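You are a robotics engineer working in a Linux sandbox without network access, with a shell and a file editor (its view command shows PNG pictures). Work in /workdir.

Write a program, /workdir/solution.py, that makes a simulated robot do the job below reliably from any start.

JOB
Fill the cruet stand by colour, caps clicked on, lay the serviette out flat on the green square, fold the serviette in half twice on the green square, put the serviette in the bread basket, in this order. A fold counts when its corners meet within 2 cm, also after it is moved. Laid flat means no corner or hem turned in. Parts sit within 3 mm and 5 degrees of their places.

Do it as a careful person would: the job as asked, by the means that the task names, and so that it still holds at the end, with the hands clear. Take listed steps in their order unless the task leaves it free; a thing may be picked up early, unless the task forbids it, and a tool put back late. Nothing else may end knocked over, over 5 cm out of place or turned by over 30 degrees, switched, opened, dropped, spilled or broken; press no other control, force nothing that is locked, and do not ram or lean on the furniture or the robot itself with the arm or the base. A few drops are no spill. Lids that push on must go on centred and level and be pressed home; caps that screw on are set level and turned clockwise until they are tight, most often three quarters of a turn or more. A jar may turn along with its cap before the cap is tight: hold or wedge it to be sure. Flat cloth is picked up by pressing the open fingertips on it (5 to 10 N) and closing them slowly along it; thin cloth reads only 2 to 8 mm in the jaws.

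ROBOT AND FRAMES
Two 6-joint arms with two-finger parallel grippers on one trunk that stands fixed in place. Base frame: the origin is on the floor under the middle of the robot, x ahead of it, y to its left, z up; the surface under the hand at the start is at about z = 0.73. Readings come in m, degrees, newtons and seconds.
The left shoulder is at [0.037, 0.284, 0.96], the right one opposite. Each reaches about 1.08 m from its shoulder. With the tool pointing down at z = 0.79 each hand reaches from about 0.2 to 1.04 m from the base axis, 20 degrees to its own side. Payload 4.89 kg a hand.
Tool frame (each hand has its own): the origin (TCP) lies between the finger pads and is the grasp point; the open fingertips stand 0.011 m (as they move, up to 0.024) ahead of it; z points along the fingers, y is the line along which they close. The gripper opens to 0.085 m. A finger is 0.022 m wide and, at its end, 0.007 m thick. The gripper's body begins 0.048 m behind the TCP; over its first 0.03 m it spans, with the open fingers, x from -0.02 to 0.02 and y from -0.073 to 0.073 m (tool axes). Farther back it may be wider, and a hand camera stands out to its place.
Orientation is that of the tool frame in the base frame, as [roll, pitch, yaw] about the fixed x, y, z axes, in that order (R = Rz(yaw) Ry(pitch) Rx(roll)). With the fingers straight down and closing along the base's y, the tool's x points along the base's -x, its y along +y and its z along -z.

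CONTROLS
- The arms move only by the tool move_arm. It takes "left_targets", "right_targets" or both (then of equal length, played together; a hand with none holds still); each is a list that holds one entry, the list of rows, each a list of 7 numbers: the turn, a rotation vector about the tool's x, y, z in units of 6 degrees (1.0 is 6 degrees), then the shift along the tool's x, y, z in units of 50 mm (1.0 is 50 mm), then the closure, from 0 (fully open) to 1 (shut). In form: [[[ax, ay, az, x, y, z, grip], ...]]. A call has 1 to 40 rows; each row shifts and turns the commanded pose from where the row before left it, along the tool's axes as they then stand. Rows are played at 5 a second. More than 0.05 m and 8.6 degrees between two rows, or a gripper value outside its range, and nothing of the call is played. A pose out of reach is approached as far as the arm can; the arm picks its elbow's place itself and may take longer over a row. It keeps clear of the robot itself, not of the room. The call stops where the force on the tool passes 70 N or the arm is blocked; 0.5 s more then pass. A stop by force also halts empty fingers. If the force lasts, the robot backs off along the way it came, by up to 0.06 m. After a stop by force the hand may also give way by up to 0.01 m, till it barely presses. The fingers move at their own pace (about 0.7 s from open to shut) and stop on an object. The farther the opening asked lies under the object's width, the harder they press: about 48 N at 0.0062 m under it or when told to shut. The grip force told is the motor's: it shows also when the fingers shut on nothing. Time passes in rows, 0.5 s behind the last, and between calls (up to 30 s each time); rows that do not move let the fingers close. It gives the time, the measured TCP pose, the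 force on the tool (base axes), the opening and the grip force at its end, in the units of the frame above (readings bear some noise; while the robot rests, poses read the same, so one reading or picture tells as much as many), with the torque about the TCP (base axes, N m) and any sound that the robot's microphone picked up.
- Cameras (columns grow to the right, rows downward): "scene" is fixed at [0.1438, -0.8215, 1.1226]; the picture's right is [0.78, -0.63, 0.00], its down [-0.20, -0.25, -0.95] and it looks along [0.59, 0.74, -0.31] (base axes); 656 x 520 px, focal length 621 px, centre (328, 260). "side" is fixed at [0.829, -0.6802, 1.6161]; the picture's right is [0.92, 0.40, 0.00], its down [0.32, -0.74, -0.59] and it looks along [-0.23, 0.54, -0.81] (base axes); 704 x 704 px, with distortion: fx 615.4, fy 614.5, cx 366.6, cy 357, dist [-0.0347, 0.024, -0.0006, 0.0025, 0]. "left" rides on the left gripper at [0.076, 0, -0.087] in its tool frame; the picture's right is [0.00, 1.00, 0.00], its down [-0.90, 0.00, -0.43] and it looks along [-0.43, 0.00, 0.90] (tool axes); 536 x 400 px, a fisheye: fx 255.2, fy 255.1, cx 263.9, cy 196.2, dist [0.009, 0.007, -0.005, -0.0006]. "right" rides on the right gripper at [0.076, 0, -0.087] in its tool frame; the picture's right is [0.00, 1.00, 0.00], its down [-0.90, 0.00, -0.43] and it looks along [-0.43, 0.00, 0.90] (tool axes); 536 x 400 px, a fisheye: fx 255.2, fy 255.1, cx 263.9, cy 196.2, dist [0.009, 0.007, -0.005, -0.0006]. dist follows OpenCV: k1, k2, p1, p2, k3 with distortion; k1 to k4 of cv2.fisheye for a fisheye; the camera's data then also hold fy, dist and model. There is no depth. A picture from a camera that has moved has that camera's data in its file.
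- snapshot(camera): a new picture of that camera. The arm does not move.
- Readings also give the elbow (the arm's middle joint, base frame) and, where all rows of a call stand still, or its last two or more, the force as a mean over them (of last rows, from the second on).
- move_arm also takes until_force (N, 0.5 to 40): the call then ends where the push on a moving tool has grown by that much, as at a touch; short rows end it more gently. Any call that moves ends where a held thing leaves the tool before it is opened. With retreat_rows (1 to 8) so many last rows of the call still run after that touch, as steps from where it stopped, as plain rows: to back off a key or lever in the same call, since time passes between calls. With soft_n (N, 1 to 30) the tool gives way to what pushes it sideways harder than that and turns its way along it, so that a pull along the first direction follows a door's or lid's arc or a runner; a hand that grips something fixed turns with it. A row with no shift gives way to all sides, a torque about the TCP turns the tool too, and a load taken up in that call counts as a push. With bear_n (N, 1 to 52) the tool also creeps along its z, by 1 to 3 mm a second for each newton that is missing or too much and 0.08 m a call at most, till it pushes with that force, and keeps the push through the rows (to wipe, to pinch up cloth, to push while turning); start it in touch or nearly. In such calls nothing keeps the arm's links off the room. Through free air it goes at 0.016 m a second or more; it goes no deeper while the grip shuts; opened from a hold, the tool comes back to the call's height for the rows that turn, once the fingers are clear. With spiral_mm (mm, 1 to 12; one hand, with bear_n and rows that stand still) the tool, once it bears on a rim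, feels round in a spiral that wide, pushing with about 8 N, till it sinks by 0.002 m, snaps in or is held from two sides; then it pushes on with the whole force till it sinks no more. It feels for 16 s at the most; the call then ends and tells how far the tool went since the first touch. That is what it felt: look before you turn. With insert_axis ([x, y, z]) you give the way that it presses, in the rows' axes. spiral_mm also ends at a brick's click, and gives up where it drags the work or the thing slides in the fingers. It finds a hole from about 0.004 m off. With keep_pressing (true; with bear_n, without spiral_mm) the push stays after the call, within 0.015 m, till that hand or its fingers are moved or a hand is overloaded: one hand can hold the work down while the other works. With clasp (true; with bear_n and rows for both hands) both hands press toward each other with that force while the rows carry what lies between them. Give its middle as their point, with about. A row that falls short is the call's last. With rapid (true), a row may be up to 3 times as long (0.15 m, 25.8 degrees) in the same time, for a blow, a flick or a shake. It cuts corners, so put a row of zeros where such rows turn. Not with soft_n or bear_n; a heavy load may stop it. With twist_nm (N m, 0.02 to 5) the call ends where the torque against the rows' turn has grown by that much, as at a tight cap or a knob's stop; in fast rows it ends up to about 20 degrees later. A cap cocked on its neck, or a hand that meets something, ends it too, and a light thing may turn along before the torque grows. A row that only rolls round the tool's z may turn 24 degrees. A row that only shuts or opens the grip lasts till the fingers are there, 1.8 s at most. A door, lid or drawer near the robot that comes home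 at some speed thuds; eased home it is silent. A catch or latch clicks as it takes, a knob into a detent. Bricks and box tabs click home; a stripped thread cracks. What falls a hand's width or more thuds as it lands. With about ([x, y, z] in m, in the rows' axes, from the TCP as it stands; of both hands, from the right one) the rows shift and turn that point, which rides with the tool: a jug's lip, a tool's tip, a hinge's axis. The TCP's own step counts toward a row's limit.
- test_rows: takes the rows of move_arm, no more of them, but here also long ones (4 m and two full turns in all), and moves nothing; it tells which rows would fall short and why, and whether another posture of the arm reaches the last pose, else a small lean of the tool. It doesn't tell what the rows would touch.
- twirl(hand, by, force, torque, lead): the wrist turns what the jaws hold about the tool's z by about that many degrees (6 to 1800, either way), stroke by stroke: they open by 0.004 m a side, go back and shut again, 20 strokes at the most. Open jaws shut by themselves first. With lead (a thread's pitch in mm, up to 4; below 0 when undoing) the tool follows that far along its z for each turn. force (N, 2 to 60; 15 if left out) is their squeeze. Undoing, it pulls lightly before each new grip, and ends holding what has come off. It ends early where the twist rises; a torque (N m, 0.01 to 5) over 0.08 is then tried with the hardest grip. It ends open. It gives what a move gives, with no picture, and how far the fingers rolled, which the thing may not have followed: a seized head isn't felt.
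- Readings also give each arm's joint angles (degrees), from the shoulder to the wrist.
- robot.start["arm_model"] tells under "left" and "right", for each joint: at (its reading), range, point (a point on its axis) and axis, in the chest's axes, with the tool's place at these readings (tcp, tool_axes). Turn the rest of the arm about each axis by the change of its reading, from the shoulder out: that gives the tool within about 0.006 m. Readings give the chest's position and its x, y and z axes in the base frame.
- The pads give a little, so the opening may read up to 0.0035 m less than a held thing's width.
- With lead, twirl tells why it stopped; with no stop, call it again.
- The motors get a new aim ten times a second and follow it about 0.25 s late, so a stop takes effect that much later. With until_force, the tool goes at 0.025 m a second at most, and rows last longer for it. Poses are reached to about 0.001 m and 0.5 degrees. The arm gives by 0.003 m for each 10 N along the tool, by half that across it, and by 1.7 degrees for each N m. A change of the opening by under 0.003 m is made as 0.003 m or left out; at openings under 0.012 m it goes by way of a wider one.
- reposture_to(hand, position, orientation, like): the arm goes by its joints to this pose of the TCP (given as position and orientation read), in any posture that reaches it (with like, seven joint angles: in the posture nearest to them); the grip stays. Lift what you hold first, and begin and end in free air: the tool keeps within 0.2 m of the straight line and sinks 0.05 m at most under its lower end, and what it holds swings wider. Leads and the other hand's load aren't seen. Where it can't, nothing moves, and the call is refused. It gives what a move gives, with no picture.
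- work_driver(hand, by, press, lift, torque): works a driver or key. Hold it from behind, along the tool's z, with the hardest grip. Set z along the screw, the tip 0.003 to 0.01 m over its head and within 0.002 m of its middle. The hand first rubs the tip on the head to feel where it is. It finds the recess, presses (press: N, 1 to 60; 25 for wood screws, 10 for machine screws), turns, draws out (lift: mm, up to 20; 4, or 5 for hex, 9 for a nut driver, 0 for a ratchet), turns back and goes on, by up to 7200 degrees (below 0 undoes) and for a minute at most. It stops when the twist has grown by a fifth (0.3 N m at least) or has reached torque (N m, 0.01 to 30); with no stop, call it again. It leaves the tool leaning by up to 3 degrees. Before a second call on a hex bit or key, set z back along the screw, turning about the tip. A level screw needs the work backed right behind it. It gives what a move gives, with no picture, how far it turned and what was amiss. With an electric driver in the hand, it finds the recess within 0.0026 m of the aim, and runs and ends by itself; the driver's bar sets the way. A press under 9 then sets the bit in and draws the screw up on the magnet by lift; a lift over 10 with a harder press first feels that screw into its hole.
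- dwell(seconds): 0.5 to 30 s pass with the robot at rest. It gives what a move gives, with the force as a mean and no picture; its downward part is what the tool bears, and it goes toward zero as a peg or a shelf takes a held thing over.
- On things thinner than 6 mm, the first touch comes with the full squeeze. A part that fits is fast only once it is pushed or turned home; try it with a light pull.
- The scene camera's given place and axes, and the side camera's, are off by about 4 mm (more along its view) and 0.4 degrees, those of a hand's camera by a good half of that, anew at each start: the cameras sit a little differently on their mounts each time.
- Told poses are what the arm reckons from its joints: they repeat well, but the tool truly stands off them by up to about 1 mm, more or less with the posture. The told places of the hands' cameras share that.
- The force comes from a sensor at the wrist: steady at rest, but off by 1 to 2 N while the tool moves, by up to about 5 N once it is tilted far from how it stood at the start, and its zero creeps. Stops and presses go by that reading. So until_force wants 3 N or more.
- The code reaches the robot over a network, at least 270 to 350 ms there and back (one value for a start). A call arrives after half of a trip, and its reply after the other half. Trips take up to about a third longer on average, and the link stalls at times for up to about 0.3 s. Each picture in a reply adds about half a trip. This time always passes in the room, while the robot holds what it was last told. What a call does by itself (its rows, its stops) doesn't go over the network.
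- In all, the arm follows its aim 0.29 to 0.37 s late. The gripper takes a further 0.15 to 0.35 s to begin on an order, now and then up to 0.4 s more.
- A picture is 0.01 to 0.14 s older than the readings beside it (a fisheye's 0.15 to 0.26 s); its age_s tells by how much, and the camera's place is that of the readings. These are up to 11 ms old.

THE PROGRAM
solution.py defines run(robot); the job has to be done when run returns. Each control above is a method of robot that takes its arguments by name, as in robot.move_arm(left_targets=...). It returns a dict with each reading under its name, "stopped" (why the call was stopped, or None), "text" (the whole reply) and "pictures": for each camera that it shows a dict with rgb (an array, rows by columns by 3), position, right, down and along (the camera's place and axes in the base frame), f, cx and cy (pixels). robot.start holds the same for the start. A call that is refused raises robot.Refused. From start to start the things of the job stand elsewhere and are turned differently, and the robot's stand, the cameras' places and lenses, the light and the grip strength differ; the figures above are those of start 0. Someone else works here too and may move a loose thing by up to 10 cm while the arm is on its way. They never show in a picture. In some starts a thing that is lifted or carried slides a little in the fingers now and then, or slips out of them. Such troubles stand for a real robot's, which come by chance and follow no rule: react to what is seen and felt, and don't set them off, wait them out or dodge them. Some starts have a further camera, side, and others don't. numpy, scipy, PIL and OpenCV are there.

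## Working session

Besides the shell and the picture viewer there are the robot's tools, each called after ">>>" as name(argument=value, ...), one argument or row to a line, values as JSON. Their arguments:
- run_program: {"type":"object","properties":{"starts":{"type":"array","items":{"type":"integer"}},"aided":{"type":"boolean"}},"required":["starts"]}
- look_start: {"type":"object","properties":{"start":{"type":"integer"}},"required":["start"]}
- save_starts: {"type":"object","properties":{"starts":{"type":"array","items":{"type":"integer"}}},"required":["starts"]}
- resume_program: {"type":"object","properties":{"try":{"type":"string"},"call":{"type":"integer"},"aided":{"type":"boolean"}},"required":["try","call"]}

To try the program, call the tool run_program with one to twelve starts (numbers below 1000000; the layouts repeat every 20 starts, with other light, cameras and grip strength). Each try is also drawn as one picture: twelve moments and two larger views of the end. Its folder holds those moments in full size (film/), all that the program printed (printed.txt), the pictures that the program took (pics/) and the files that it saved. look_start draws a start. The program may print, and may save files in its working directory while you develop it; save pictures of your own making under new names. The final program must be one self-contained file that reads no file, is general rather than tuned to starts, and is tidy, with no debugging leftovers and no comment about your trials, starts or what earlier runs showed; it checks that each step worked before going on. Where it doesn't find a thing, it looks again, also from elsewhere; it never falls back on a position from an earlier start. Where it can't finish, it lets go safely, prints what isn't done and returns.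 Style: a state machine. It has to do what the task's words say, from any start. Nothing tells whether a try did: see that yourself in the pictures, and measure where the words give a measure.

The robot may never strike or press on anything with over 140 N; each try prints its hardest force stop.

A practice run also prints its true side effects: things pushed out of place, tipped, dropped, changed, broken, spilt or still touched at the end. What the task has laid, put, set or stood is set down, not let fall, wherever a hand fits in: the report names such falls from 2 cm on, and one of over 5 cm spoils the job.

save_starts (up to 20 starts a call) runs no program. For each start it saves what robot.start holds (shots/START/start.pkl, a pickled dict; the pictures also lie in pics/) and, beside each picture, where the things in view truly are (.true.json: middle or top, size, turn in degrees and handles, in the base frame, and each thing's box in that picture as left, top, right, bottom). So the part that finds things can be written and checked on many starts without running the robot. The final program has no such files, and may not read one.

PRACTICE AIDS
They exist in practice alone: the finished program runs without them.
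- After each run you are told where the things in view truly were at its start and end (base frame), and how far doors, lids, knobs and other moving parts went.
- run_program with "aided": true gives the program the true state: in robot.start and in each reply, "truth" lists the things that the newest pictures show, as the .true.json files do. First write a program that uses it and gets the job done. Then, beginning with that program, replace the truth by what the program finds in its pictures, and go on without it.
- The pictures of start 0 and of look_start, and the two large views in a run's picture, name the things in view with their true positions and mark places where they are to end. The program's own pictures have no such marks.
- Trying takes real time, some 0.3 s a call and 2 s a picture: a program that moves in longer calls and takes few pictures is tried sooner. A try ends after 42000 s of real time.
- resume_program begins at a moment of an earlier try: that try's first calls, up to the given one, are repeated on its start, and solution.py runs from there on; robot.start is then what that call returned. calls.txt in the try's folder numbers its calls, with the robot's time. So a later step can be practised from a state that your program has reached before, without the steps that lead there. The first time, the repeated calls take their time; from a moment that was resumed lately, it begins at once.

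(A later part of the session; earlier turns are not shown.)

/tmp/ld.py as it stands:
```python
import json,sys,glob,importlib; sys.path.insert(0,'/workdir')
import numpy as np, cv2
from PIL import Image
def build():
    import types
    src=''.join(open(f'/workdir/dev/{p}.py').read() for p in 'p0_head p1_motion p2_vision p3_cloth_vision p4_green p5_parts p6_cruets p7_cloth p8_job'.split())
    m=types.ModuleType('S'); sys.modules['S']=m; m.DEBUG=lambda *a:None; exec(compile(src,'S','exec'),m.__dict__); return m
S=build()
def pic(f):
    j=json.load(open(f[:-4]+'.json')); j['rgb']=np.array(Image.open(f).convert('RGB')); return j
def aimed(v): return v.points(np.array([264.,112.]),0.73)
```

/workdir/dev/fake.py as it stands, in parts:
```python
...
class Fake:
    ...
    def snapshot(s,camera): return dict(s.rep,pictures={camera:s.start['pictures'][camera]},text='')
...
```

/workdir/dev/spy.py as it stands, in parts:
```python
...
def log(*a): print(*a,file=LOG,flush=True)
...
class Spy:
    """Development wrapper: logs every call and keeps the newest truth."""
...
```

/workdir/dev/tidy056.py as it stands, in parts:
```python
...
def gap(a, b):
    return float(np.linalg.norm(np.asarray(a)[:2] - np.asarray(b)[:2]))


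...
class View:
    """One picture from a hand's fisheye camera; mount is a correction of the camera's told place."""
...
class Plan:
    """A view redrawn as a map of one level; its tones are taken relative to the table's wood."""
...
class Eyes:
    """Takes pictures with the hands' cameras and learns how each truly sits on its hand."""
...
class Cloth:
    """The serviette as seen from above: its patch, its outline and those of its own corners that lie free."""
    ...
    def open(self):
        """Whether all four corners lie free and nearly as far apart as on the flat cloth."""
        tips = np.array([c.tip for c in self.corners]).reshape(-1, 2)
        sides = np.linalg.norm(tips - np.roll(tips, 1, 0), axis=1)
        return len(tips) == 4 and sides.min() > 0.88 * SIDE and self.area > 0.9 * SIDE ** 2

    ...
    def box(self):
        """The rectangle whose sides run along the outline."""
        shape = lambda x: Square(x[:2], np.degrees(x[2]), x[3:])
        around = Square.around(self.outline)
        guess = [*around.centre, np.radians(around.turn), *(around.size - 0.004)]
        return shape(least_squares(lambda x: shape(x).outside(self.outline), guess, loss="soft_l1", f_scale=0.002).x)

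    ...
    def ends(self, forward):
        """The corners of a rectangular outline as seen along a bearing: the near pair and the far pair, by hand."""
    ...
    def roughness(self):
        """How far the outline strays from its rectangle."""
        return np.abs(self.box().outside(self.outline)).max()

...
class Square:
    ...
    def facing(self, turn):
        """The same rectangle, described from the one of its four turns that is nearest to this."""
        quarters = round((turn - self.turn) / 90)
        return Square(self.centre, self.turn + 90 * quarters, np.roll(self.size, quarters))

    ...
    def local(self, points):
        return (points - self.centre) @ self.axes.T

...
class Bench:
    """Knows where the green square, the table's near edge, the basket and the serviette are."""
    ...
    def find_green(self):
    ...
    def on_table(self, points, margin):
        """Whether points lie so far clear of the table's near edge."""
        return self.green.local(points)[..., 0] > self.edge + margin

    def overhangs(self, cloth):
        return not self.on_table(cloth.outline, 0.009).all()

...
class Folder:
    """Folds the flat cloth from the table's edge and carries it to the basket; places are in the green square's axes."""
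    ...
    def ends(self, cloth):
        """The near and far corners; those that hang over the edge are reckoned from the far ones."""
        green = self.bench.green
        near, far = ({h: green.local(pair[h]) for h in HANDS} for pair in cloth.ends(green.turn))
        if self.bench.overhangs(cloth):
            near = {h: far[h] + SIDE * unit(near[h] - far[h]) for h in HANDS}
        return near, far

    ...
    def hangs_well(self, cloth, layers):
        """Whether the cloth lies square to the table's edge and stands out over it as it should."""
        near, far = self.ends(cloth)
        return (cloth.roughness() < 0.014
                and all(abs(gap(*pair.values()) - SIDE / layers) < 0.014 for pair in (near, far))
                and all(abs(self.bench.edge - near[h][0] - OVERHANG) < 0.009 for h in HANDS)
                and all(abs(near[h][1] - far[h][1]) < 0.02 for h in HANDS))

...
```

View /workdir/runs/056_start255/film.png

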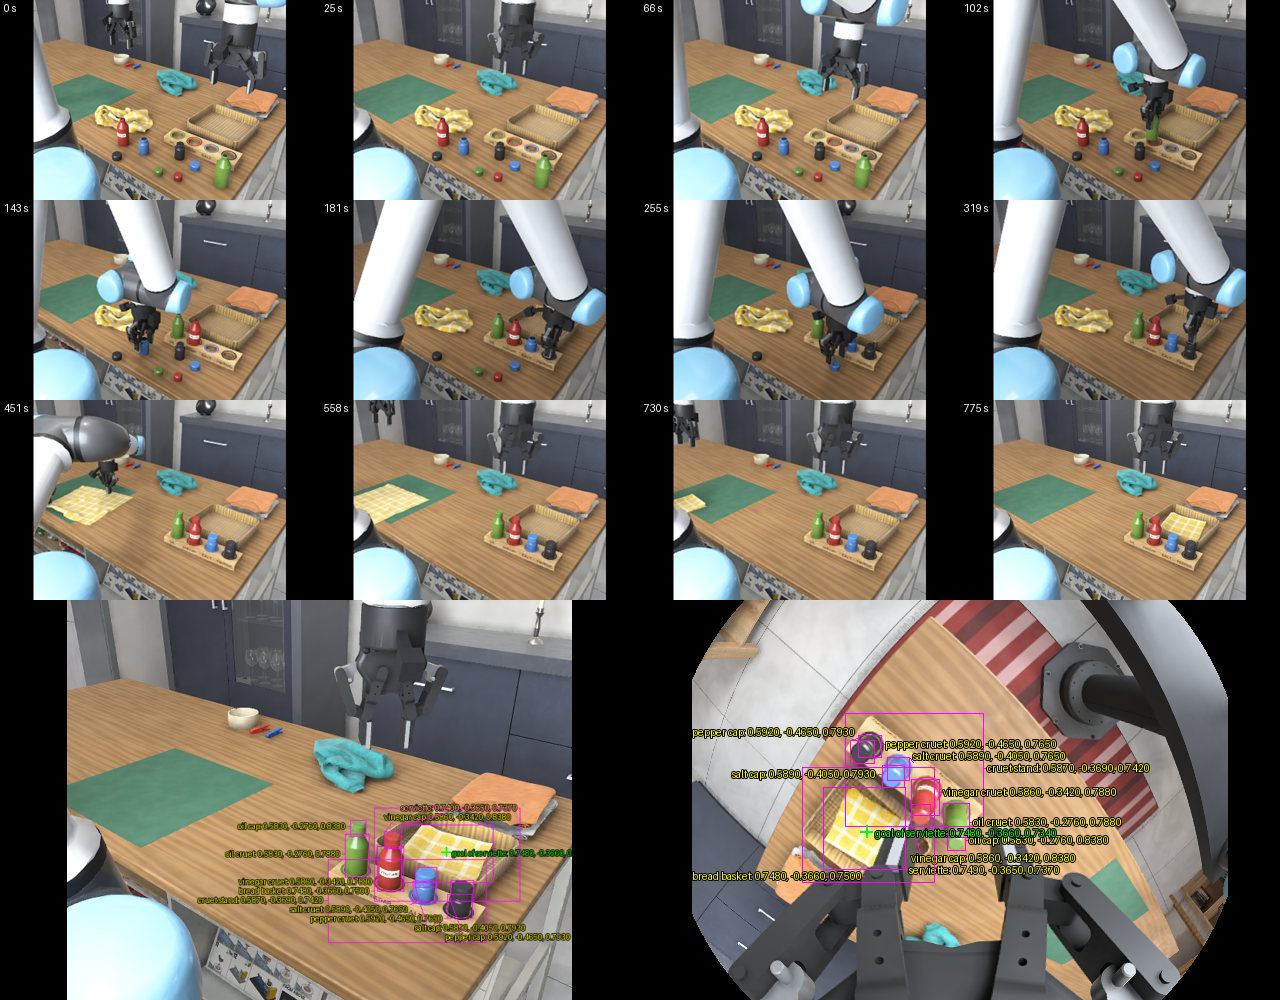

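```bash
cd /workdir; sed -n '/    def place(/,$p' dev/p6_cruets.py | head -150; python - <<'E'
import glob,os
for s in range(244,256):
    fs=sorted(glob.glob(f'/workdir/runs/056_start{s}/pics/*_left.png')+glob.glob(f'/workdir/runs/056_start{s}/pics/*_right.png'),key=lambda f:int(os.path.basename(f).split('_')[0]))
    print(s,' '.join(os.path.basename(f).split('_')[0].lstrip('0')+os.path.basename(f).split('_')[1][0] for f in fs[6:]))
E
```

```text
    def place(self, part):
        """Carries the part to beside its place, looks down on that and sets it in; false if it won't go down."""
        arms, seat, goal = self.arms, seat_of(part), self.hole(part.kind)
        rim = STAND_TOP if part.name == "cruet" else seat + CAP_OVERLAP
        way = self.route(part, goal + 0.055 * self.stand.axes[0], self.stand.turn, rim + 0.012)
        gate = max(1, np.argmax([self.stand.outside(pose.p[:2]) < part.radius + 0.015 for pose in way]))
        self.carry(part, way[:gate])
        if len(self.tried[part]) < 4 and not self.sits_well(part):
            raise Slipped
        self.carry(part, way[gate:])
        seen = Sight(self.eyes.take("right")).fit(part.kind, self.stack(part.kind), goal)
        DEBUG("hover", part, seen if seen is None else np.round((seen - goal) * 1e3, 1))
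        if seen is None or gap(seen, goal) > 0.008:
            raise Slipped
        self.stand.centre += (seen - goal) / 2
        short = self.lower(part, seen, seat)
        if short > 0.006:
            self.move(arms.aim["right"], rows=3, bear_n=10, spiral_mm=4)
        DEBUG("short", round(short * 1e3, 1), round(self.short_of(part, seat) * 1e3, 1))
        if self.short_of(part, seat) > 0.0135:
            raise Slipped
        if part.name == "cap":
            if self.short_of(part, seat) > 0.006:
                return False
            self.move(arms.aim["right"], rows=8, bear_n=30)
            DEBUG(arms.heard(), round(self.short_of(part, seat) * 1e3, 1))
        self.let_go(part)
        self.home[part] = seen
        return True

    def press_home(self, cap):
        """Presses the cap's top with the shut fingertips; returns how far that then stands above its height."""
        arms = self.arms
        top = Pose(np.zeros(3), self.stand.turn, opening=0).tip_at(at(self.home[cap], TABLE + seat_of(cap) + cap.height))
        self.move(top.raised(0.016))
        if self.move(top.raised(-0.005), 0.003, until_force=5):
            self.move(arms.aim["right"], rows=6, bear_n=50)
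        proud = arms.measured("right").p[2] - top.p[2]
        DEBUG("proud", round(proud * 1e3, 1), arms.heard())
        self.move(top.raised(0.03), 0.02)
        return proud

    def take_off(self, cap):
        """Takes hold of a cap that isn't home."""
        grip = Pose(at(self.home.pop(cap), TABLE + seat_of(cap) + cap.grip + 0.003), self.stand.turn, opening=0.05)
        self.move(grip.raised(0.03))
        if not self.move(grip, 0.01, until_force=8):
            self.move(grip.opened(0))

    def put_back(self, part):
        """Stands a part that is still in the fingers where it came from."""
        if self.holds(part):
            try:
                self.carry(part, self.route(part, self.loose[part], self.tried[part][-1], 0.035))
                self.lower(part, self.loose[part], 0.0)
            except Slipped:
                pass
        self.let_go(part)

    def astray(self):
        """The parts that a look from in front of the stand doesn't show in it, and that stand on the table instead."""
        sight = Sight(self.eyes.look("right", self.stand.centre - 0.1 * self.bench.green.axes[0], 0.33))
        doubtful = [kind for kind in KINDS if sight.fit(kind, self.stack(kind), self.hole(kind)) is None]
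        DEBUG("doubtful", doubtful)
        if doubtful:
            placed, self.home = self.home, {part: xy for part, xy in self.home.items() if part.kind not in doubtful}
            self.take_stock()
            self.home = {part: xy for part, xy in placed.items() if part not in self.loose}
        return self.missing()

    def search(self, part):
        """Looks from right above wherever the part's colour shows, and notes its place if it stands there.

        If it lies on its side, returns its middle and the bearing of its top."""
        shares = np.sort([sight.painted(part.kind, self.spots, part.radius) for sight in self.sights], 0)[-2:].mean(0)
        for _ in range(8):
            xy = self.spots[shares.argmax()]
            apart = np.linalg.norm(self.spots - xy, axis=1)
            first = Sight(self.eyes.look("right", xy, 0.26))
            lying = first.lying(part, xy)
            second = Sight(self.eyes.look("right", lying[0] if lying else xy, 0.26, 90))
            standing = part_in([first, second], part, self.spots[apart < 0.07])
            if standing:
                self.loose[part] = standing[1]
                break
            if lying:
                return second.lying(part, lying[0]) or lying
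            shares[apart < 0.05] = 0
            if shares.max() < 0.1:
                break
        return None

    def pick_lying(self, part, middle, top):
        """Takes a lying part across its body, with the camera over its foot."""
        arms = self.arms
        xy = middle - (0.013 if part.height > 0.07 else 0) * heading(top)
        azimuth = bearing(xy - arms.base["right"][:2])
        yaw = azimuth + np.clip(wrap(top - azimuth), -155, 155)
        grip = Pose(at(xy, TABLE + FLAT_GRIP), yaw, opening=2 * part.radius + 0.02)
        self.tried[part].append(0)
        self.move(arms.over("right", grip.raised(0.04)))
        if not self.move(grip, 0.01, until_force=8):
            self.move(grip.opened(0))
        if not self.holds(part):
            self.let_go(part)
        return self.holds(part)

    def free_spot(self, part):
        """A place on the bare table with room to swing the hand over a part, and for the forearm to the right of it."""
        posts, spots = self.posts(part), lattice(self.stand.centre + [0, 0.24], 0.3, 0.02)
        spots = [xy for xy in spots[self.bench.on_table(spots, 0.06) & (spots[:, 0] < self.stand.centre[0] + 0.2)]
                 if all(self.arms.reaches("right", self.tipping(xy, lean, 0)) for lean in (-35, 0, 55))]
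        needs = (((0, 0), [(0, 0.09, 0.06, 0.0), (0, 0.25, 0.09, 0.05)]), ((-0.15, -0.3), [(0, 0.16, 0.2, 0.09)]))
        room = lambda xy: sum(all(self.lowest(posts, xy + offset, -90, boxes, margin) <= 0 for offset, boxes in needs)
                              for margin in np.arange(-0.04, 0.03, 0.01))
        return max(spots, key=lambda xy: room(xy) - gap(xy, self.stand.centre - [0.15, 0]))

    @staticmethod
    def tipping(xy, lean, height, opening=0.0):
        """Fingers that close along x and point lean degrees to the left, with their tips at a height over xy."""
        return Pose(np.zeros(3), -90, (0, lean), opening).tip_at(at(xy, TABLE + height))

    def turn_upright(self, part, quarters):
        """Sets down a part that is held lying or upside down and tips it over, a quarter turn at a time."""
        arms, opening = self.arms, 2 * part.radius + 0.01
        pose = lambda xy, lean, height: self.tipping(xy, lean, height, opening)
        arms.aim["right"] = arms.measured("right")
        arms.rise(["right"], 0.03)
        xy, lean = self.free_spot(part), 0
        self.move(arms.over("right", pose(xy, 0, 0.04).opened(0)), 0.03)
        self.touch_down(part, pose(xy, 0, -0.002), opening)
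        for height in (part.height / 2, part.radius)[-quarters:]:
            tips = xy + [0, 0.005]
            self.move([pose(tips, tilt, 0.004) for tilt in np.linspace(lean, 55, 6)], 0.02)
            self.move(arms.aim["right"].opened(0))
            local = arms.aim["right"].axes.T @ (at(xy, TABLE + height) - arms.aim["right"].p)
            lean = -35
            self.move([pose(tips, tilt, 0.012 + 0.5 * part.height).opened(0) for tilt in (55, 25, -5, lean)], 0.02)
            self.touch_down(part, pose(tips, lean, -0.002), opening)
            xy = (arms.aim["right"].p + arms.aim["right"].axes @ local)[:2]
        self.move(arms.aim["right"].shifted(-0.06 * arms.aim["right"].axes[:, 2]), 0.02)
        self.loose[part] = xy

    def touch_down(self, part, pose, opening):
        if not self.holds(part):
            raise Slipped
        self.move(pose.opened(0), 0.003, until_force=4)
        self.move(self.arms.measured("right").opened(opening))


244 22r 24r 27r 29r 32r 35r 37r 40r 43r 48r 50r 58r 63r 66r 73r 78r 80r 88r 93r 95r 102r 107r 109r 122r 127r 129r 142r 147r 149r 162r 167r 169r 181r 185l 187l 189l 197l 199l 201l 219l 221l 229l 231l 239l 241l 259l 261l 280l 287l 295l 302l 304l 322l 331l 341l 364l 379l 433l 441l 456l 459r 470l 477r 483r
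245 14l 24r 26r 29r 31r 34r 37r 39r 42r 45r 50r 52r 60r 65r 68r 75r 80r 82r 90r 94r 97r 105r 110r 112r 125r 130r 132r 144r 149r 151r 165r 169r 171r 183r 187l 189l 197l 199l 207l 209l 211l 219l 221l 238l 249l 264l 274l 284l 307l 322l 360l 370l 379l 389l 404l 407r 418l 425r 431r
246 22r 24r 27r 29r 32r 35r 37r 40r 43r 48r 51r 58r 64r 66r 74r 79r 81r 89r 93r 96r 103r 107r 110r 123r 127r 129r 142r 147r 149r 161r 166r 168r 181r 184l 186l 188l 196l 198l 216l 240l 255l 315l 326l 341l 344r 355l 363r 369r
247 14l 24r 26r 29r 31r 34r 37r 39r 42r 45r 48r 53r 55r 63r 68r 70r 77r 82r 84r 92r 96r 99r 106r 110r 113r 125r 130r 132r 145r 150r 152r 164r 169r 171r 184r 188l 190l 192l 200l 202l 220l 230l 244l 258l 268l 283l 293l 302l 325l 340l 378l 388l 397l 407l 415l 424l 432l 441l 449l 459l 468l 478l 487l 496l 506l 514l 523l 531l 539l 549l 557l 565l 574l 583l 598l 601r 611l 618r 625r
248 21r 23r 26r 28r 31r 34r 36r 39r 42r 47r 50r 58r 63r 65r 73r 78r 80r 88r 92r 95r 102r 106r 109r 122r 126r 128r 141r 144r 146r 148r 150r 155r 157r 171r 175r 177r 192r 195l 203l 205l 223l 246l 262l 316l 326l 341l 344r 355l 363r 369r
249 21r 23r 26r 28r 31r 34r 36r 39r 42r 47r 50r 58r 63r 65r 73r 78r 80r 87r 92r 94r 102r 106r 109r 123r 128r 130r 144r 148r 150r 163r 167r 170r 183r 187l 194l 197l 204l 206l 208l 216l 218l 236l 246l 260l 262l 272l 281l 304l 319l 357l 367l 382l 385r 395l 403r 409r
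250 14l 24r 26r 29r 31r 34r 37r 39r 42r 45r 50r 53r 61r 66r 69r 76r 81r 84r 91r 96r 98r 105r 110r 112r 125r 130r 132r 145r 149r 151r 165r 170r 172r 186r 189l 191l 199l 201l 219l 242l 258l 296l 305l 320l 323r 334l 342r 348r
251 21r 23r 26r 28r 31r 34r 36r 39r 42r 47r 50r 57r 63r 65r 73r 78r 80r 87r 92r 94r 102r 106r 109r 123r 128r 130r 144r 148r 150r 163r 167r 169r 183r 186l 188l 196l 198l 216l 226l 249l 265l 303l 312l 328l 331r 341l 349r 356r
252 14l 24r 26r 29r 31r 34r 37r 39r 42r 45r 50r 53r 61r 66r 69r 76r 81r 83r 91r 95r 98r 105r 109r 112r 125r 129r 131r 144r 149r 151r 165r 169r 172r 185r 189l 191l 193l 201l 203l 211l 213l 215l 233l 247l 249l 263l 278l 292l 294l 311l 321l 343l 358l 396l 405l 420l 423r 434l 441r 447r
253 14l 25r 27r 30r 33r 35r 38r 41r 43r 46r 49r 54r 56r 64r 69r 72r 79r 84r 87r 94r 99r 101r 108r 113r 116r 128r 133r 135r 150r 154r 157r 169r 174r 176r 190r 193l 195l 197l 205l 207l 215l 217l 219l 227l 229l 236l 239l 241l 252l 254l 264l 266l 268l 284l 286l 296l 298l 312l 314l 328l 338l 347l 370l 385l 427l 435l 450l 453r 464l 471r 477r
254 14l 24r 26r 29r 31r 34r 37r 39r 42r 45r 50r 53r 61r 66r 69r 76r 81r 84r 91r 96r 98r 105r 110r 112r 125r 130r 132r 145r 149r 151r 164r 168r 171r 185r 188l 190l 192l 200l 202l 210l 212l 214l 222l 224l 232l 234l 252l 261l 271l 281l 291l 300l 310l 321l 334l 344l 367l 382l 420l 429l 444l 447r 458l 465r 471r
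255 23r 25r 28r 30r 33r 36r 38r 41r 44r 49r 52r 60r 65r 68r 75r 80r 83r 90r 95r 97r 104r 109r 111r 124r 129r 131r 143r 148r 150r 163r 167r 170r 182r 185l 188l 195l 198l 216l 226l 241l 259l 268l 292l 308l 362l 372l 387l 390r 400l 408r 415r
```

```bash
cd /tmp; python film.py 056 247 0.4 9 290 700 | cut -c1-120
```

```text
293 left A0.0859 4 4 open 1 flat 0 f2 0 f4 0 box [0.292 0.293] -1 -0.009 0.005 [-0.007 -0.003] lvl 4.94
302 left A0.0862 4 4 open 1 flat 1 f2 0 f4 0 box [0.292 0.293] 2 -0.005 0.003 [ 0.019 -0.009] lvl 4.96
325 left A0.0775 4 4 open 0 flat 0 f2 0 f4 0 box [0.264 0.291] 0 -0.006 0.004 [-0.091  0.004] lvl 4.87
340 left A0.0440 2 1 open 0 flat 0 f2 1 f4 0 box [0.146 0.299] -2 -0.004 0.003 [-0.03   0.006] lvl 4.93
378 left A0.0445 2 1 open 0 flat 0 f2 1 f4 0 box [0.3   0.147] 13 -0.003 0.006 [-0.039 -0.002] lvl 4.95
388 left A0.0398 2 1 open 0 flat 0 f2 0 f4 0 box [0.27  0.146] 1 -0.003 0.003 [-0.089  0.001] lvl 4.96
397 left A0.0443 2 1 open 0 flat 0 f2 1 f4 0 box [0.299 0.147] 0 -0.004 0.002 [-0.016  0.006] lvl 4.92
407 left A0.0398 1 0 open 0 flat 0 f2 0 f4 0 box [0.27  0.146] 0 -0.003 0.002 [-0.089  0.001] lvl 4.96
415 left A0.0443 2 1 open 0 flat 0 f2 1 f4 0 box [0.299 0.147] -1 -0.003 0.002 [-0.016  0.005] lvl 4.85
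424 left A0.0401 1 0 open 0 flat 0 f2 0 f4 0 box [0.271 0.146] 0 -0.003 0.003 [-0.088  0.001] lvl 4.97
432 left A0.0443 1 0 open 0 flat 0 f2 1 f4 0 box [0.3   0.146] -1 -0.003 0.002 [-0.016  0.005] lvl 4.87
441 left A0.0399 1 0 open 0 flat 0 f2 0 f4 0 box [0.27  0.146] 0 -0.004 0.002 [-0.088  0.002] lvl 4.95
449 left A0.0444 2 1 open 0 flat 0 f2 1 f4 0 box [0.3   0.147] -1 -0.002 0.002 [-0.016  0.006] lvl 4.90
459 left A0.0400 2 1 open 0 flat 0 f2 0 f4 0 box [0.27  0.146] 0 -0.003 0.001 [-0.088  0.002] lvl 4.89
468 left A0.0444 1 0 open 0 flat 0 f2 1 f4 0 box [0.3   0.147] -1 -0.002 0.003 [-0.016  0.005] lvl 4.98
478 left A0.0400 2 1 open 0 flat 0 f2 0 f4 0 box [0.27  0.146] 0 -0.003 0.002 [-0.088  0.001] lvl 4.90
487 left A0.0445 2 1 open 0 flat 0 f2 1 f4 0 box [0.3   0.147] -1 -0.003 0.003 [-0.016  0.004] lvl 4.96
496 left A0.0401 1 0 open 0 flat 0 f2 0 f4 0 box [0.271 0.146] 0 -0.003 0.002 [-0.088  0.001] lvl 4.95
506 left A0.0444 1 0 open 0 flat 0 f2 1 f4 0 box [0.3   0.147] -2 -0.003 0.003 [-0.018  0.005] lvl 4.88
514 left A0.0401 1 0 open 0 flat 0 f2 0 f4 0 box [0.271 0.147] 0 -0.003 0.003 [-0.088  0.   ] lvl 4.81
523 left A0.0445 1 0 open 0 flat 0 f2 1 f4 0 box [0.3   0.147] -1 -0.003 0.002 [-0.016  0.002] lvl 4.89
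531 left A0.0400 1 0 open 0 flat 0 f2 0 f4 0 box [0.27  0.146] 0 -0.003 0.003 [-0.089  0.001] lvl 4.95
539 left A0.0445 2 1 open 0 flat 0 f2 1 f4 0 box [0.3   0.147] -1 -0.003 0.002 [-0.017  0.005] lvl 4.83
549 left A0.0401 1 0 open 0 flat 0 f2 0 f4 0 box [0.271 0.147] 0 -0.003 0.002 [-0.089  0.001] lvl 4.94
557 left A0.0444 2 1 open 0 flat 0 f2 1 f4 0 box [0.3   0.147] -1 -0.003 0.002 [-0.016  0.005] lvl 4.90
565 left A0.0401 2 1 open 0 flat 0 f2 0 f4 0 box [0.271 0.147] 0 -0.003 0.002 [-0.088 -0.   ] lvl 4.91
574 left A0.0445 1 0 open 0 flat 0 f2 1 f4 0 box [0.3   0.147] -1 -0.003 0.003 [-0.015  0.004] lvl 4.96
583 left A0.0400 1 0 open 0 flat 0 f2 0 f4 0 box [0.27  0.147] 0 -0.003 0.003 [-0.089  0.001] lvl 4.88
598 left A0.0227 2 1 open 0 flat 0 f2 0 f4 1 box [0.149 0.15 ] 0 -0.003 0.002 [-0.027  0.003] lvl 4.97
611 left A0.0182 1 0 open 0 flat 0 f2 0 f4 0 box [0.122 0.147] -6 -0.007 0.006 [-0.163  0.001] lvl 4.86
625 ight A0.0221 3 2 open 0 flat 0 f2 0 f4 1 box [0.149 0.148] 24 -0.008 0.005 [ 0.153 -0.652] lvl 4.90
```

View /tmp/f247.png

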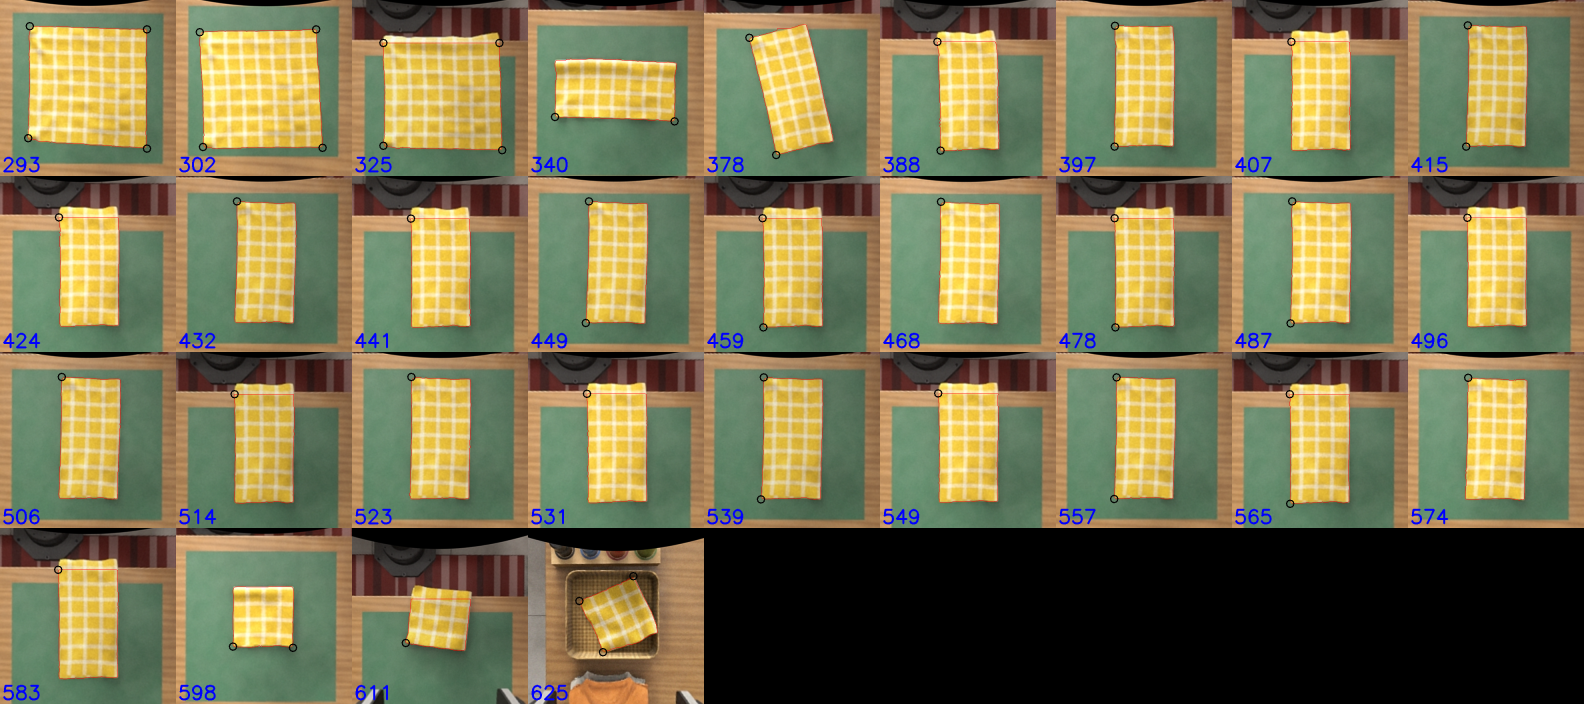

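```bash
cd /tmp; cat > /tmp/hang.py <<'E'
from ld import *
import os,types
for run,ss in (('056',range(244,256)),('054',range(232,244)),('050',(220,222,223,224,225,227,228,229,230,231))):
  for s in ss:
    d=f'/workdir/runs/{run}_start{s}'; T={}
    for f in glob.glob(f'/workdir/shots/{s%20}/pics/*.true.json'):
        j=json.load(open(f)); j=j if isinstance(j,list) else j.get('things',j)
        for t in j: T[t['name']]=t
    G=np.array(T['green square']['top'][:2])
    fs=sorted(glob.glob(d+'/pics/*_left.png'),key=lambda f:int(os.path.basename(f).split('_')[0]))[1:]
    it=iter(fs); eyes=S.Eyes(None); eyes.look=lambda *a: S.View(pic(next(it)),eyes.mount['left'])
    b=S.Bench(None,eyes); b.find_green(); b.edge=b.green.local(G-[0.23,0])[0]; fo=S.Folder(b); out=[]; prev=None
    for f in list(it)[-(26 if s==247 else 9):]:
        v=S.View(pic(f),eyes.mount['left']); xy=aimed(v); pl=S.Plan(v,xy,0.32); c=S.Cloth(pl,b.on_table(pl.xy,0.006))
        if not c.found: continue
        bx=c.box().facing(0)
        if b.overhangs(c) and bx.size[0]>0.24:
            near,far=fo.ends(c); L=1 if bx.size[1]>0.2 else 2
            out.append('L%d len%d over %s w %s skew %s r%d ok%d'%(L,1e3*prev,[round(1e3*(b.edge-near[h][0])) for h in S.HANDS],[round(1e3*(S.gap(*p.values())-S.SIDE/L)) for p in (near,far)],[round(1e3*(near[h][1]-far[h][1])) for h in S.HANDS],1e3*c.roughness(),fo.hangs_well(c,L)))
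        prev=bx.size[0]
    print(s,(' | ' if s!=247 else '\n    ').join(out))
E
python hang.py
```

```text
244 L1 len290 over [21, 23] w [-2, -3] skew [-2, -2] r6 ok1 | L2 len296 over [20, 18] w [-1, -3] skew [3, 1] r4 ok1
245 L1 len294 over [17, 19] w [-2, 0] skew [-7, -5] r3 ok1 | L2 len299 over [19, 13] w [0, 0] skew [-8, -8] r3 ok0 | L2 len298 over [17, 14] w [0, 0] skew [-1, -1] r3 ok0
246 L1 len292 over [23, 21] w [-4, -3] skew [4, 5] r5 ok1 | L2 len299 over [18, 19] w [0, 0] skew [-7, -7] r3 ok1
247 L2 len301 over [18, 13] w [-1, 0] skew [-8, -7] r3 ok0
    L2 len300 over [16, 14] w [-1, 0] skew [-1, 0] r2 ok1
    L2 len300 over [16, 13] w [0, 0] skew [-1, -1] r3 ok0
    L2 len300 over [16, 13] w [-1, 0] skew [-2, -1] r3 ok0
    L2 len300 over [16, 13] w [0, 0] skew [-2, -2] r2 ok0
    L2 len300 over [16, 13] w [0, 0] skew [-2, -2] r3 ok0
    L2 len300 over [15, 13] w [0, 0] skew [-1, -1] r2 ok0
    L2 len300 over [15, 13] w [1, 0] skew [0, -1] r3 ok0
    L2 len301 over [16, 13] w [1, -1] skew [-3, -4] r2 ok0
    L2 len300 over [16, 13] w [1, 0] skew [-1, -2] r3 ok0
    L2 len300 over [16, 12] w [2, 0] skew [-1, -3] r3 ok0
    L2 len300 over [16, 14] w [2, 0] skew [-1, -3] r2 ok1
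248 L1 len295 over [20, 19] w [-7, 1] skew [3, 11] r5 ok1 | L2 len299 over [19, 16] w [0, 1] skew [-8, -6] r3 ok1
249 L1 len290 over [23, 20] w [-1, -7] skew [-1, -7] r3 ok1 | L2 len294 over [19, 19] w [0, -5] skew [4, -1] r3 ok1
250 L1 len293 over [20, 20] w [-7, 0] skew [0, 7] r7 ok1 | L2 len298 over [23, 19] w [0, 0] skew [-7, -7] r3 ok1
251 L1 len292 over [24, 22] w [-7, -2] skew [2, 8] r4 ok1 | L2 len297 over [21, 19] w [-3, 1] skew [-7, -4] r3 ok1
252 L1 len292 over [20, 22] w [2, -6] skew [11, 3] r8 ok1 | L2 len295 over [22, 19] w [-4, 1] skew [-9, -4] r5 ok1
253 L1 len292 over [21, 21] w [-8, -1] skew [-10, -4] r4 ok1 | L2 len298 over [19, 17] w [4, -3] skew [6, -1] r6 ok1
254 L1 len293 over [20, 22] w [1, 0] skew [-3, -4] r3 ok1 | L2 len299 over [19, 18] w [-1, -1] skew [-1, -1] r2 ok1
255 L1 len293 over [22, 20] w [-2, -1] skew [4, 5] r3 ok1 | L2 len297 over [20, 17] w [-1, 1] skew [-10, -9] r3 ok1
232 L1 len288 over [19, 19] w [-4, -4] skew [-10, -10] r7 ok1 | L2 len297 over [24, 15] w [-2, -1] skew [-14, -13] r4 ok1
233 L1 len291 over [20, 19] w [-8, 1] skew [4, 13] r6 ok1 | L2 len297 over [22, 17] w [-3, 3] skew [-10, -5] r4 ok1
234 L1 len293 over [20, 23] w [0, -3] skew [-2, -5] r6 ok1 | L2 len298 over [19, 13] w [0, -3] skew [-1, -5] r4 ok0 | L2 len299 over [16, 14] w [0, -2] skew [5, 3] r4 ok1
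235 L1 len291 over [22, 20] w [2, -7] skew [8, -1] r5 ok1 | L2 len295 over [21, 19] w [-2, -1] skew [-8, -7] r5 ok1
236 L1 len293 over [20, 21] w [0, -2] skew [-9, -11] r5 ok1 | L2 len299 over [16, 18] w [-1, 1] skew [-1, 1] r4 ok1
237 L1 len292 over [20, 20] w [-7, 0] skew [1, 7] r4 ok1 | L2 len298 over [20, 18] w [-2, 0] skew [-7, -5] r3 ok1
238 L1 len294 over [18, 20] w [-1, -2] skew [-7, -7] r4 ok1 | L2 len298 over [16, 16] w [0, -2] skew [1, -1] r4 ok1
239 L1 len290 over [20, 21] w [-3, -4] skew [-5, -6] r4 ok1 | L2 len299 over [20, 13] w [0, -4] skew [-4, -8] r3 ok0 | L2 len299 over [19, 14] w [0, -3] skew [1, -2] r3 ok0
240 L1 len292 over [21, 19] w [-4, 2] skew [-4, 1] r3 ok1
241 
242 L1 len297 over [17, 17] w [-2, 1] skew [4, 7] r4 ok1 | L2 len299 over [19, 18] w [-2, 4] skew [-6, -1] r4 ok1
243 L1 len294 over [18, 21] w [-6, 1] skew [4, 10] r4 ok1 | L2 len296 over [19, 17] w [-1, 3] skew [-8, -4] r5 ok1
220 L1 len289 over [20, 25] w [-2, 2] skew [1, 5] r2 ok1 | L2 len297 over [19, 17] w [0, -1] skew [1, 0] r3 ok1
222 L1 len292 over [20, 19] w [-1, -3] skew [9, 7] r7 ok1 | L2 len296 over [21, 21] w [-3, 1] skew [-5, -1] r4 ok1
223 
224 L1 len293 over [18, 25] w [0, -3] skew [-1, -4] r5 ok1 | L2 len299 over [16, 15] w [0, 0] skew [-2, -3] r4 ok1
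225 L1 len291 over [23, 23] w [-4, 0] skew [2, 6] r3 ok1 | L2 len296 over [18, 18] w [-2, -1] skew [-7, -6] r3 ok1
227 L1 len290 over [19, 21] w [-4, -1] skew [-8, -5] r4 ok1 | L2 len295 over [20, 16] w [-3, 0] skew [-9, -6] r2 ok1
228 L1 len290 over [21, 21] w [-8, -2] skew [0, 6] r5 ok1 | L2 len296 over [21, 20] w [-3, 1] skew [-4, 0] r4 ok1
229 L1 len292 over [24, 20] w [-5, -4] skew [0, 1] r5 ok1 | L2 len295 over [18, 20] w [0, -5] skew [1, -4] r4 ok1
230 L1 len294 over [21, 18] w [-2, 1] skew [1, 4] r4 ok1 | L2 len299 over [18, 16] w [0, 1] skew [-5, -4] r3 ok1
231 L1 len292 over [23, 20] w [-6, -4] skew [3, 6] r5 ok1 | L2 len298 over [21, 19] w [0, -1] skew [-4, -5] r4 ok1
```

```bash
cd /workdir; python - <<'E'
for s in (255,251,246):
    L=[l.split() for l in open(f'runs/056_start{s}/calls.txt') if l[0].isdigit()]; t=0; out=''
    for n,c,_,name in L:
        out+= ('%.1f '%(float(c)-t) if name=='move_arm' else f'[{n}] ' if name=='snapshot' else '' if name=='test_rows' else name); t=float(c)
    print(s,out[out.index('[',330):],'\n')
E
```

```text
255 [80] 2.3 2.0 3.6 [84] 2.5 [86] 2.1 2.8 2.6 2.1 1.4 1.9 2.5 2.3 1.7 3.0 [97] 2.4 1.8 3.1 [101] 2.3 [103] 2.1 2.8 2.7 2.3 1.4 1.9 2.5 2.3 1.6 2.7 [114] 2.3 2.5 2.9 [118] 2.6 [120] 2.1 2.8 2.7 2.0 1.4 2.0 2.4 2.2 1.6 3.7 [131] 2.3 1.9 5.1 [135] 2.5 [137] 2.3 2.8 2.7 2.6 1.5 1.9 2.5 2.3 1.6 4.1 [148] 3.3 4.6 [151] 2.8 [153] 3.6 1.5 1.9 3.4 1.4 3.2 [160] 3.1 [162] 5.1 1.5 1.8 3.3 1.8 3.3 4.2 1.7 4.8 1.9 2.8 1.7 5.3 5.4 [178] 4.3 1.4 1.9 6.7 1.4 4.7 3.2 [187] 4.8 1.5 1.8 1.9 4.2 2.4 4.9 1.2 1.9 1.4 5.0 3.5 [201] 4.6 1.5 1.8 1.9 1.8 2.7 2.3 4.4 1.3 2.1 1.9 1.4 5.7 3.4 [217] 5.0 1.5 1.8 3.7 1.4 6.6 3.2 [226] 4.4 1.4 1.9 1.8 3.4 1.5 4.7 3.4 [249] 5.6 2.4 2.0 2.5 1.7 5.7 1.3 2.3 2.4 4.7 6.4 [263] 4.4 1.4 1.9 5.3 1.5 5.5 3.2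 [316] 5.1 1.5 2.0 1.8 2.5 1.5 5.0 3.3 [325] 5.8 2.5 2.0 1.9 1.9 5.7 1.2 2.3 2.7 5.0 6.5 [339] 3.7 3.3 [342] 3.4 4.2 1.4 2.0 5.0 1.5 3.4 [352] 3.7 5.2 2.4 2.5 1.9 6.6 [359] 3.1 6.6 1.6 2.5 3.2 [365] 3.8  

251 [80] 2.2 2.5 4.0 [84] 2.2 [86] 2.0 2.2 18.0 2.5 2.4 1.3 1.9 2.5 2.2 1.6 3.2 [98] 2.2 2.4 3.4 [102] 2.1 [104] 2.0 2.3 2.9 2.5 2.5 1.3 1.8 2.7 2.1 1.5 4.1 [116] 2.3 2.4 3.4 [120] 2.0 [122] 2.0 2.7 2.5 2.4 1.4 1.8 2.6 2.2 1.5 3.9 [133] 2.2 2.4 5.6 [137] 2.8 [139] 2.0 2.2 2.8 2.5 2.4 1.4 1.8 2.6 2.1 1.6 4.0 [151] 3.1 4.8 [154] 2.7 [156] 3.5 1.4 1.8 3.5 1.4 3.2 [163] 3.1 [165] 4.0 1.3 1.7 3.4 1.8 3.1 4.4 3.4 4.8 1.7 2.8 1.6 4.8 3.2 [181] 4.5 1.4 1.8 1.6 1.4 4.7 3.3 [190] 4.2 1.3 1.8 3.1 1.4 4.4 3.4 [212] 5.8 2.4 2.0 1.8 1.6 5.6 1.1 2.2 2.4 4.3 6.5 [226] 4.2 1.3 1.8 5.1 1.4 4.9 3.2 [263] 4.9 1.4 1.8 1.7 2.6 1.3 4.8 3.2 [272] 5.5 2.4 2.0 1.7 1.5 5.7 1.1 2.2 2.6 4.7 6.4 [286] 4.0 3.4 [289] 3.3 4.2 1.4 1.7 5.0 1.4 3.3 [299] 3.9 4.9 2.4 2.4 1.8 6.6 [306] 2.8 6.4 2.2 2.4 3.1 [312] 4.0  

246 [80] 2.2 1.9 4.1 [84] 2.2 [86] 2.0 2.8 2.6 2.5 1.4 1.9 2.3 2.2 1.6 3.3 [97] 2.3 1.6 2.9 [101] 2.5 [103] 2.1 2.7 2.7 2.7 1.4 1.9 2.4 2.3 1.6 3.3 [114] 2.3 2.3 3.3 [118] 2.4 [120] 2.0 2.8 2.7 2.4 1.4 1.9 2.4 2.2 1.6 3.7 [131] 2.3 2.5 5.7 [135] 2.7 [137] 2.2 2.8 2.6 2.7 1.4 1.9 2.5 2.2 1.7 4.2 [148] 3.2 4.8 [151] 2.5 [153] 2.8 [155] 3.6 1.5 1.8 3.4 1.4 3.2 [162] 3.0 [164] 3.6 1.5 1.8 3.2 1.9 3.2 4.5 3.3 4.8 1.8 2.9 1.6 4.6 3.3 [180] 4.2 1.5 1.8 2.8 1.4 4.4 3.4 [202] 5.6 2.4 2.2 2.6 1.6 5.6 1.2 2.3 2.4 4.4 6.5 [216] 4.2 1.4 1.9 5.2 1.4 5.3 3.2 [274] 5.1 1.4 1.9 1.8 1.9 2.6 1.4 5.0 3.2 [284] 5.7 2.4 2.0 1.9 1.6 5.6 1.3 2.2 2.7 5.6 6.5 [298] 3.8 3.2 [301] 3.2 4.2 1.4 1.8 5.0 1.5 3.4 [311] 3.7 5.2 2.4 2.4 2.5 6.9 [318] 2.9 6.4 1.6 2.5 3.2 [324] 3.8  
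```

```bash
cd /workdir; python - <<'E'
for s in (255,248):
    L=[l.split() for l in open(f'runs/056_start{s}/calls.txt') if l[0].isdigit()]; t=0; out=''
    for n,c,_,name in L[:82]:
        out+= ('%.1f '%(float(c)-t) if name=='move_arm' else f'[{n}] ' if name=='snapshot' else '' if name=='test_rows' else name); t=float(c)
    print(s,out,'\n')
E
head -3 runs/056_start255/calls.txt
python - <<'E'
s=open('/workdir/dev/tidy056.py').read()
s+='\n'+open('/workdir/dev/spy.py').read()+'''
_run=run
class Found(BaseException): pass
def run(robot):
    r=Spy(robot); mv=r.move_arm; seen=[0]
    def move(**k):
        rep=mv(**k)
        if 'stops so far' in rep['text']:
            seen[0]+=1
            if seen[0]==1:
                import traceback; log(''.join(traceback.format_stack()[-7:])); log(rep['text'])
                for c in ('scene','left','right'): r.snapshot(camera=c)
            if seen[0]>3: raise Found
        return rep
    r.move_arm=move
    try: _run(r)
    except Found: print('stop found')
'''
open('/workdir/solution.py','w').write(s)
E
python -c "import solution"; rm -f log.txt
```

```text
255 2.7 2.8 [3] 4.3 [5] 4.2 [7] 4.2 [9] 5.2 5.1 1.9 2.5 1.7 5.6 [16] 3.1 [18] 6.0 [20] 4.2 [22] 4.2 [24] 5.1 [26] 2.6 [28] 2.7 [30] 16.0 [32] 4.2 2.5 2.1 [36] 3.0 [38] 2.1 3.3 1.8 1.6 2.8 [44] 4.2 2.5 2.9 [48] 3.7 [50] 2.0 3.3 1.7 1.6 2.7 [56] 3.1 1.8 4.1 [60] 2.4 [62] 2.1 3.4 1.8 1.4 3.9 [68] 3.1 1.7 2.3 [72] 3.2 [74] 2.1 3.2 1.7 1.5 3.5 [80] 2.3 2.0  

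248 2.7 2.5 [3] 4.3 [5] 4.1 [7] 4.1 [9] 4.8 5.0 1.7 2.4 1.5 5.6 [16] 3.0 [18] 5.9 [20] 4.1 [22] 4.2 [24] 5.2 [26] 2.6 [28] 2.5 [30] 16.6 [32] 4.1 1.8 1.6 [36] 3.4 [38] 2.0 3.2 1.9 1.6 2.6 [44] 4.1 2.4 3.0 [48] 2.8 [50] 2.0 3.2 1.5 1.6 2.4 [56] 3.0 1.7 1.8 [60] 2.8 [62] 2.0 3.2 1.6 1.3 2.6 [68] 3.0 2.2 1.8 [72] 2.8 [74] 1.9 3.3 1.6 1.3 3.4 [80] 2.2 2.4  

1 2.7 s move_arm
2 5.5 s move_arm
3 5.9 s snapshot
```

>>> resume_program(
  try="056_start255",
  call=0,
)

```text
refused: call: 1 to 366 in that try
```

```bash
cd /workdir; head -2 runs/056_start255/calls.txt; sed -n '/def travel/,/def parked/p;/    def look(self, hand/,/    def calibrate/p' solution.py | head -30
```

```text
1 2.7 s move_arm
2 5.5 s move_arm
    def travel(self, hand, pose):
        """Goes to the pose over everything on the table; an arm that is cramped against the robot steps outwards first."""
        for _ in range(3):
            self.move({hand: self.over(hand, pose) + [pose]})
            if CRAMPED not in self.reply["text"] or np.linalg.norm(self.aim[hand].p - pose.p) < 0.03:
                break
            self.move({hand: self.aim[hand].shifted(at((0, 0.03 * SIGN[hand]), 0))}, 0.012)

    def parked(self, hand):
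    def look(self, hand, xy, height, yaw=0.0):
        self.arms.park(other(hand))
        self.arms.travel(hand, self.viewpoint(hand, xy, height, yaw))
        return self.take(hand)

    def calibrate(self, hand, sightings, misfit, guess):
```

>>> resume_program(
  try="056_start255",
  call=1,
)

```text
start 255: the program ran to its end; ended at 770 s after 367 calls; force stops 0; side effects: none; picture: runs/057_start255/film.png
truly, at the start (base frame, m): cruet stand middle [0.586, -0.369, 0.742], turned -87.0 degrees; oil cruet middle [0.487, -0.492, 0.78], turned 126.0 degrees; vinegar cruet middle [0.45, -0.142, 0.78], turned -70.0 degrees; salt cruet middle [0.456, -0.23, 0.757], turned 137.0 degrees; pepper cruet middle [0.509, -0.335, 0.757], turned 178.0 degrees; oil cap middle [0.408, -0.33, 0.739], turned -71.0 degrees; vinegar cap middle [0.426, -0.386, 0.739], turned 92.0 degrees; salt cap middle [0.496, -0.399, 0.739], turned 72.0 degrees; pepper cap middle [0.381, -0.181, 0.739], turned 85.0 degrees; serviette middle [0.549, -0.018, 0.745], its own corners [[0.542, 0.053, 0.731], [0.479, -0.005, 0.734], [0.559, -0.149, 0.731], [0.64, 0.02, 0.733]], 33% lying open; green square top [0.6, 0.3, 0.73], turned -90.0 degrees; basket top [0.748, -0.366, 0.734], turned -93.0 degrees; bread basket middle [0.748, -0.366, 0.75], turned -93.0 degrees; teal t-shirt middle [0.982, 0.022, 0.752], its own corners (two of the hem, then the upper outer ends) [[1.024, 0.002, 0.731], [0.989, 0.036, 0.752], [1.066, -0.045, 0.733], [1.014, 0.096, 0.731]], the middle of its top edge [0.882, -0.056, 0.734], 24% lying open
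truly, at the end (base frame, m): cruet stand middle [0.587, -0.369, 0.742], turned -87.0 degrees; oil cruet middle [0.583, -0.275, 0.788], turned 129.0 degrees; vinegar cruet middle [0.586, -0.341, 0.788], turned -67.0 degrees; salt cruet middle [0.59, -0.405, 0.765], turned 139.0 degrees; pepper cruet middle [0.592, -0.465, 0.765], turned 111.0 degrees; oil cap middle [0.583, -0.275, 0.838], turned -67.0 degrees; vinegar cap middle [0.586, -0.341, 0.838], turned 95.0 degrees; salt cap middle [0.59, -0.405, 0.793], turned 80.0 degrees; pepper cap middle [0.592, -0.465, 0.793], turned 118.0 degrees; serviette middle [0.754, -0.361, 0.737], its own corners [[0.695, -0.443, 0.735], [0.706, -0.442, 0.738], [0.698, -0.441, 0.739], [0.695, -0.445, 0.735]], 26% lying open; green square top [0.6, 0.3, 0.73], turned -90.0 degrees; basket top [0.748, -0.366, 0.734], turned -93.0 degrees; bread basket middle [0.748, -0.366, 0.75], turned -93.0 degrees
Done: the stand is filled and the folded serviette lies in the basket.
```

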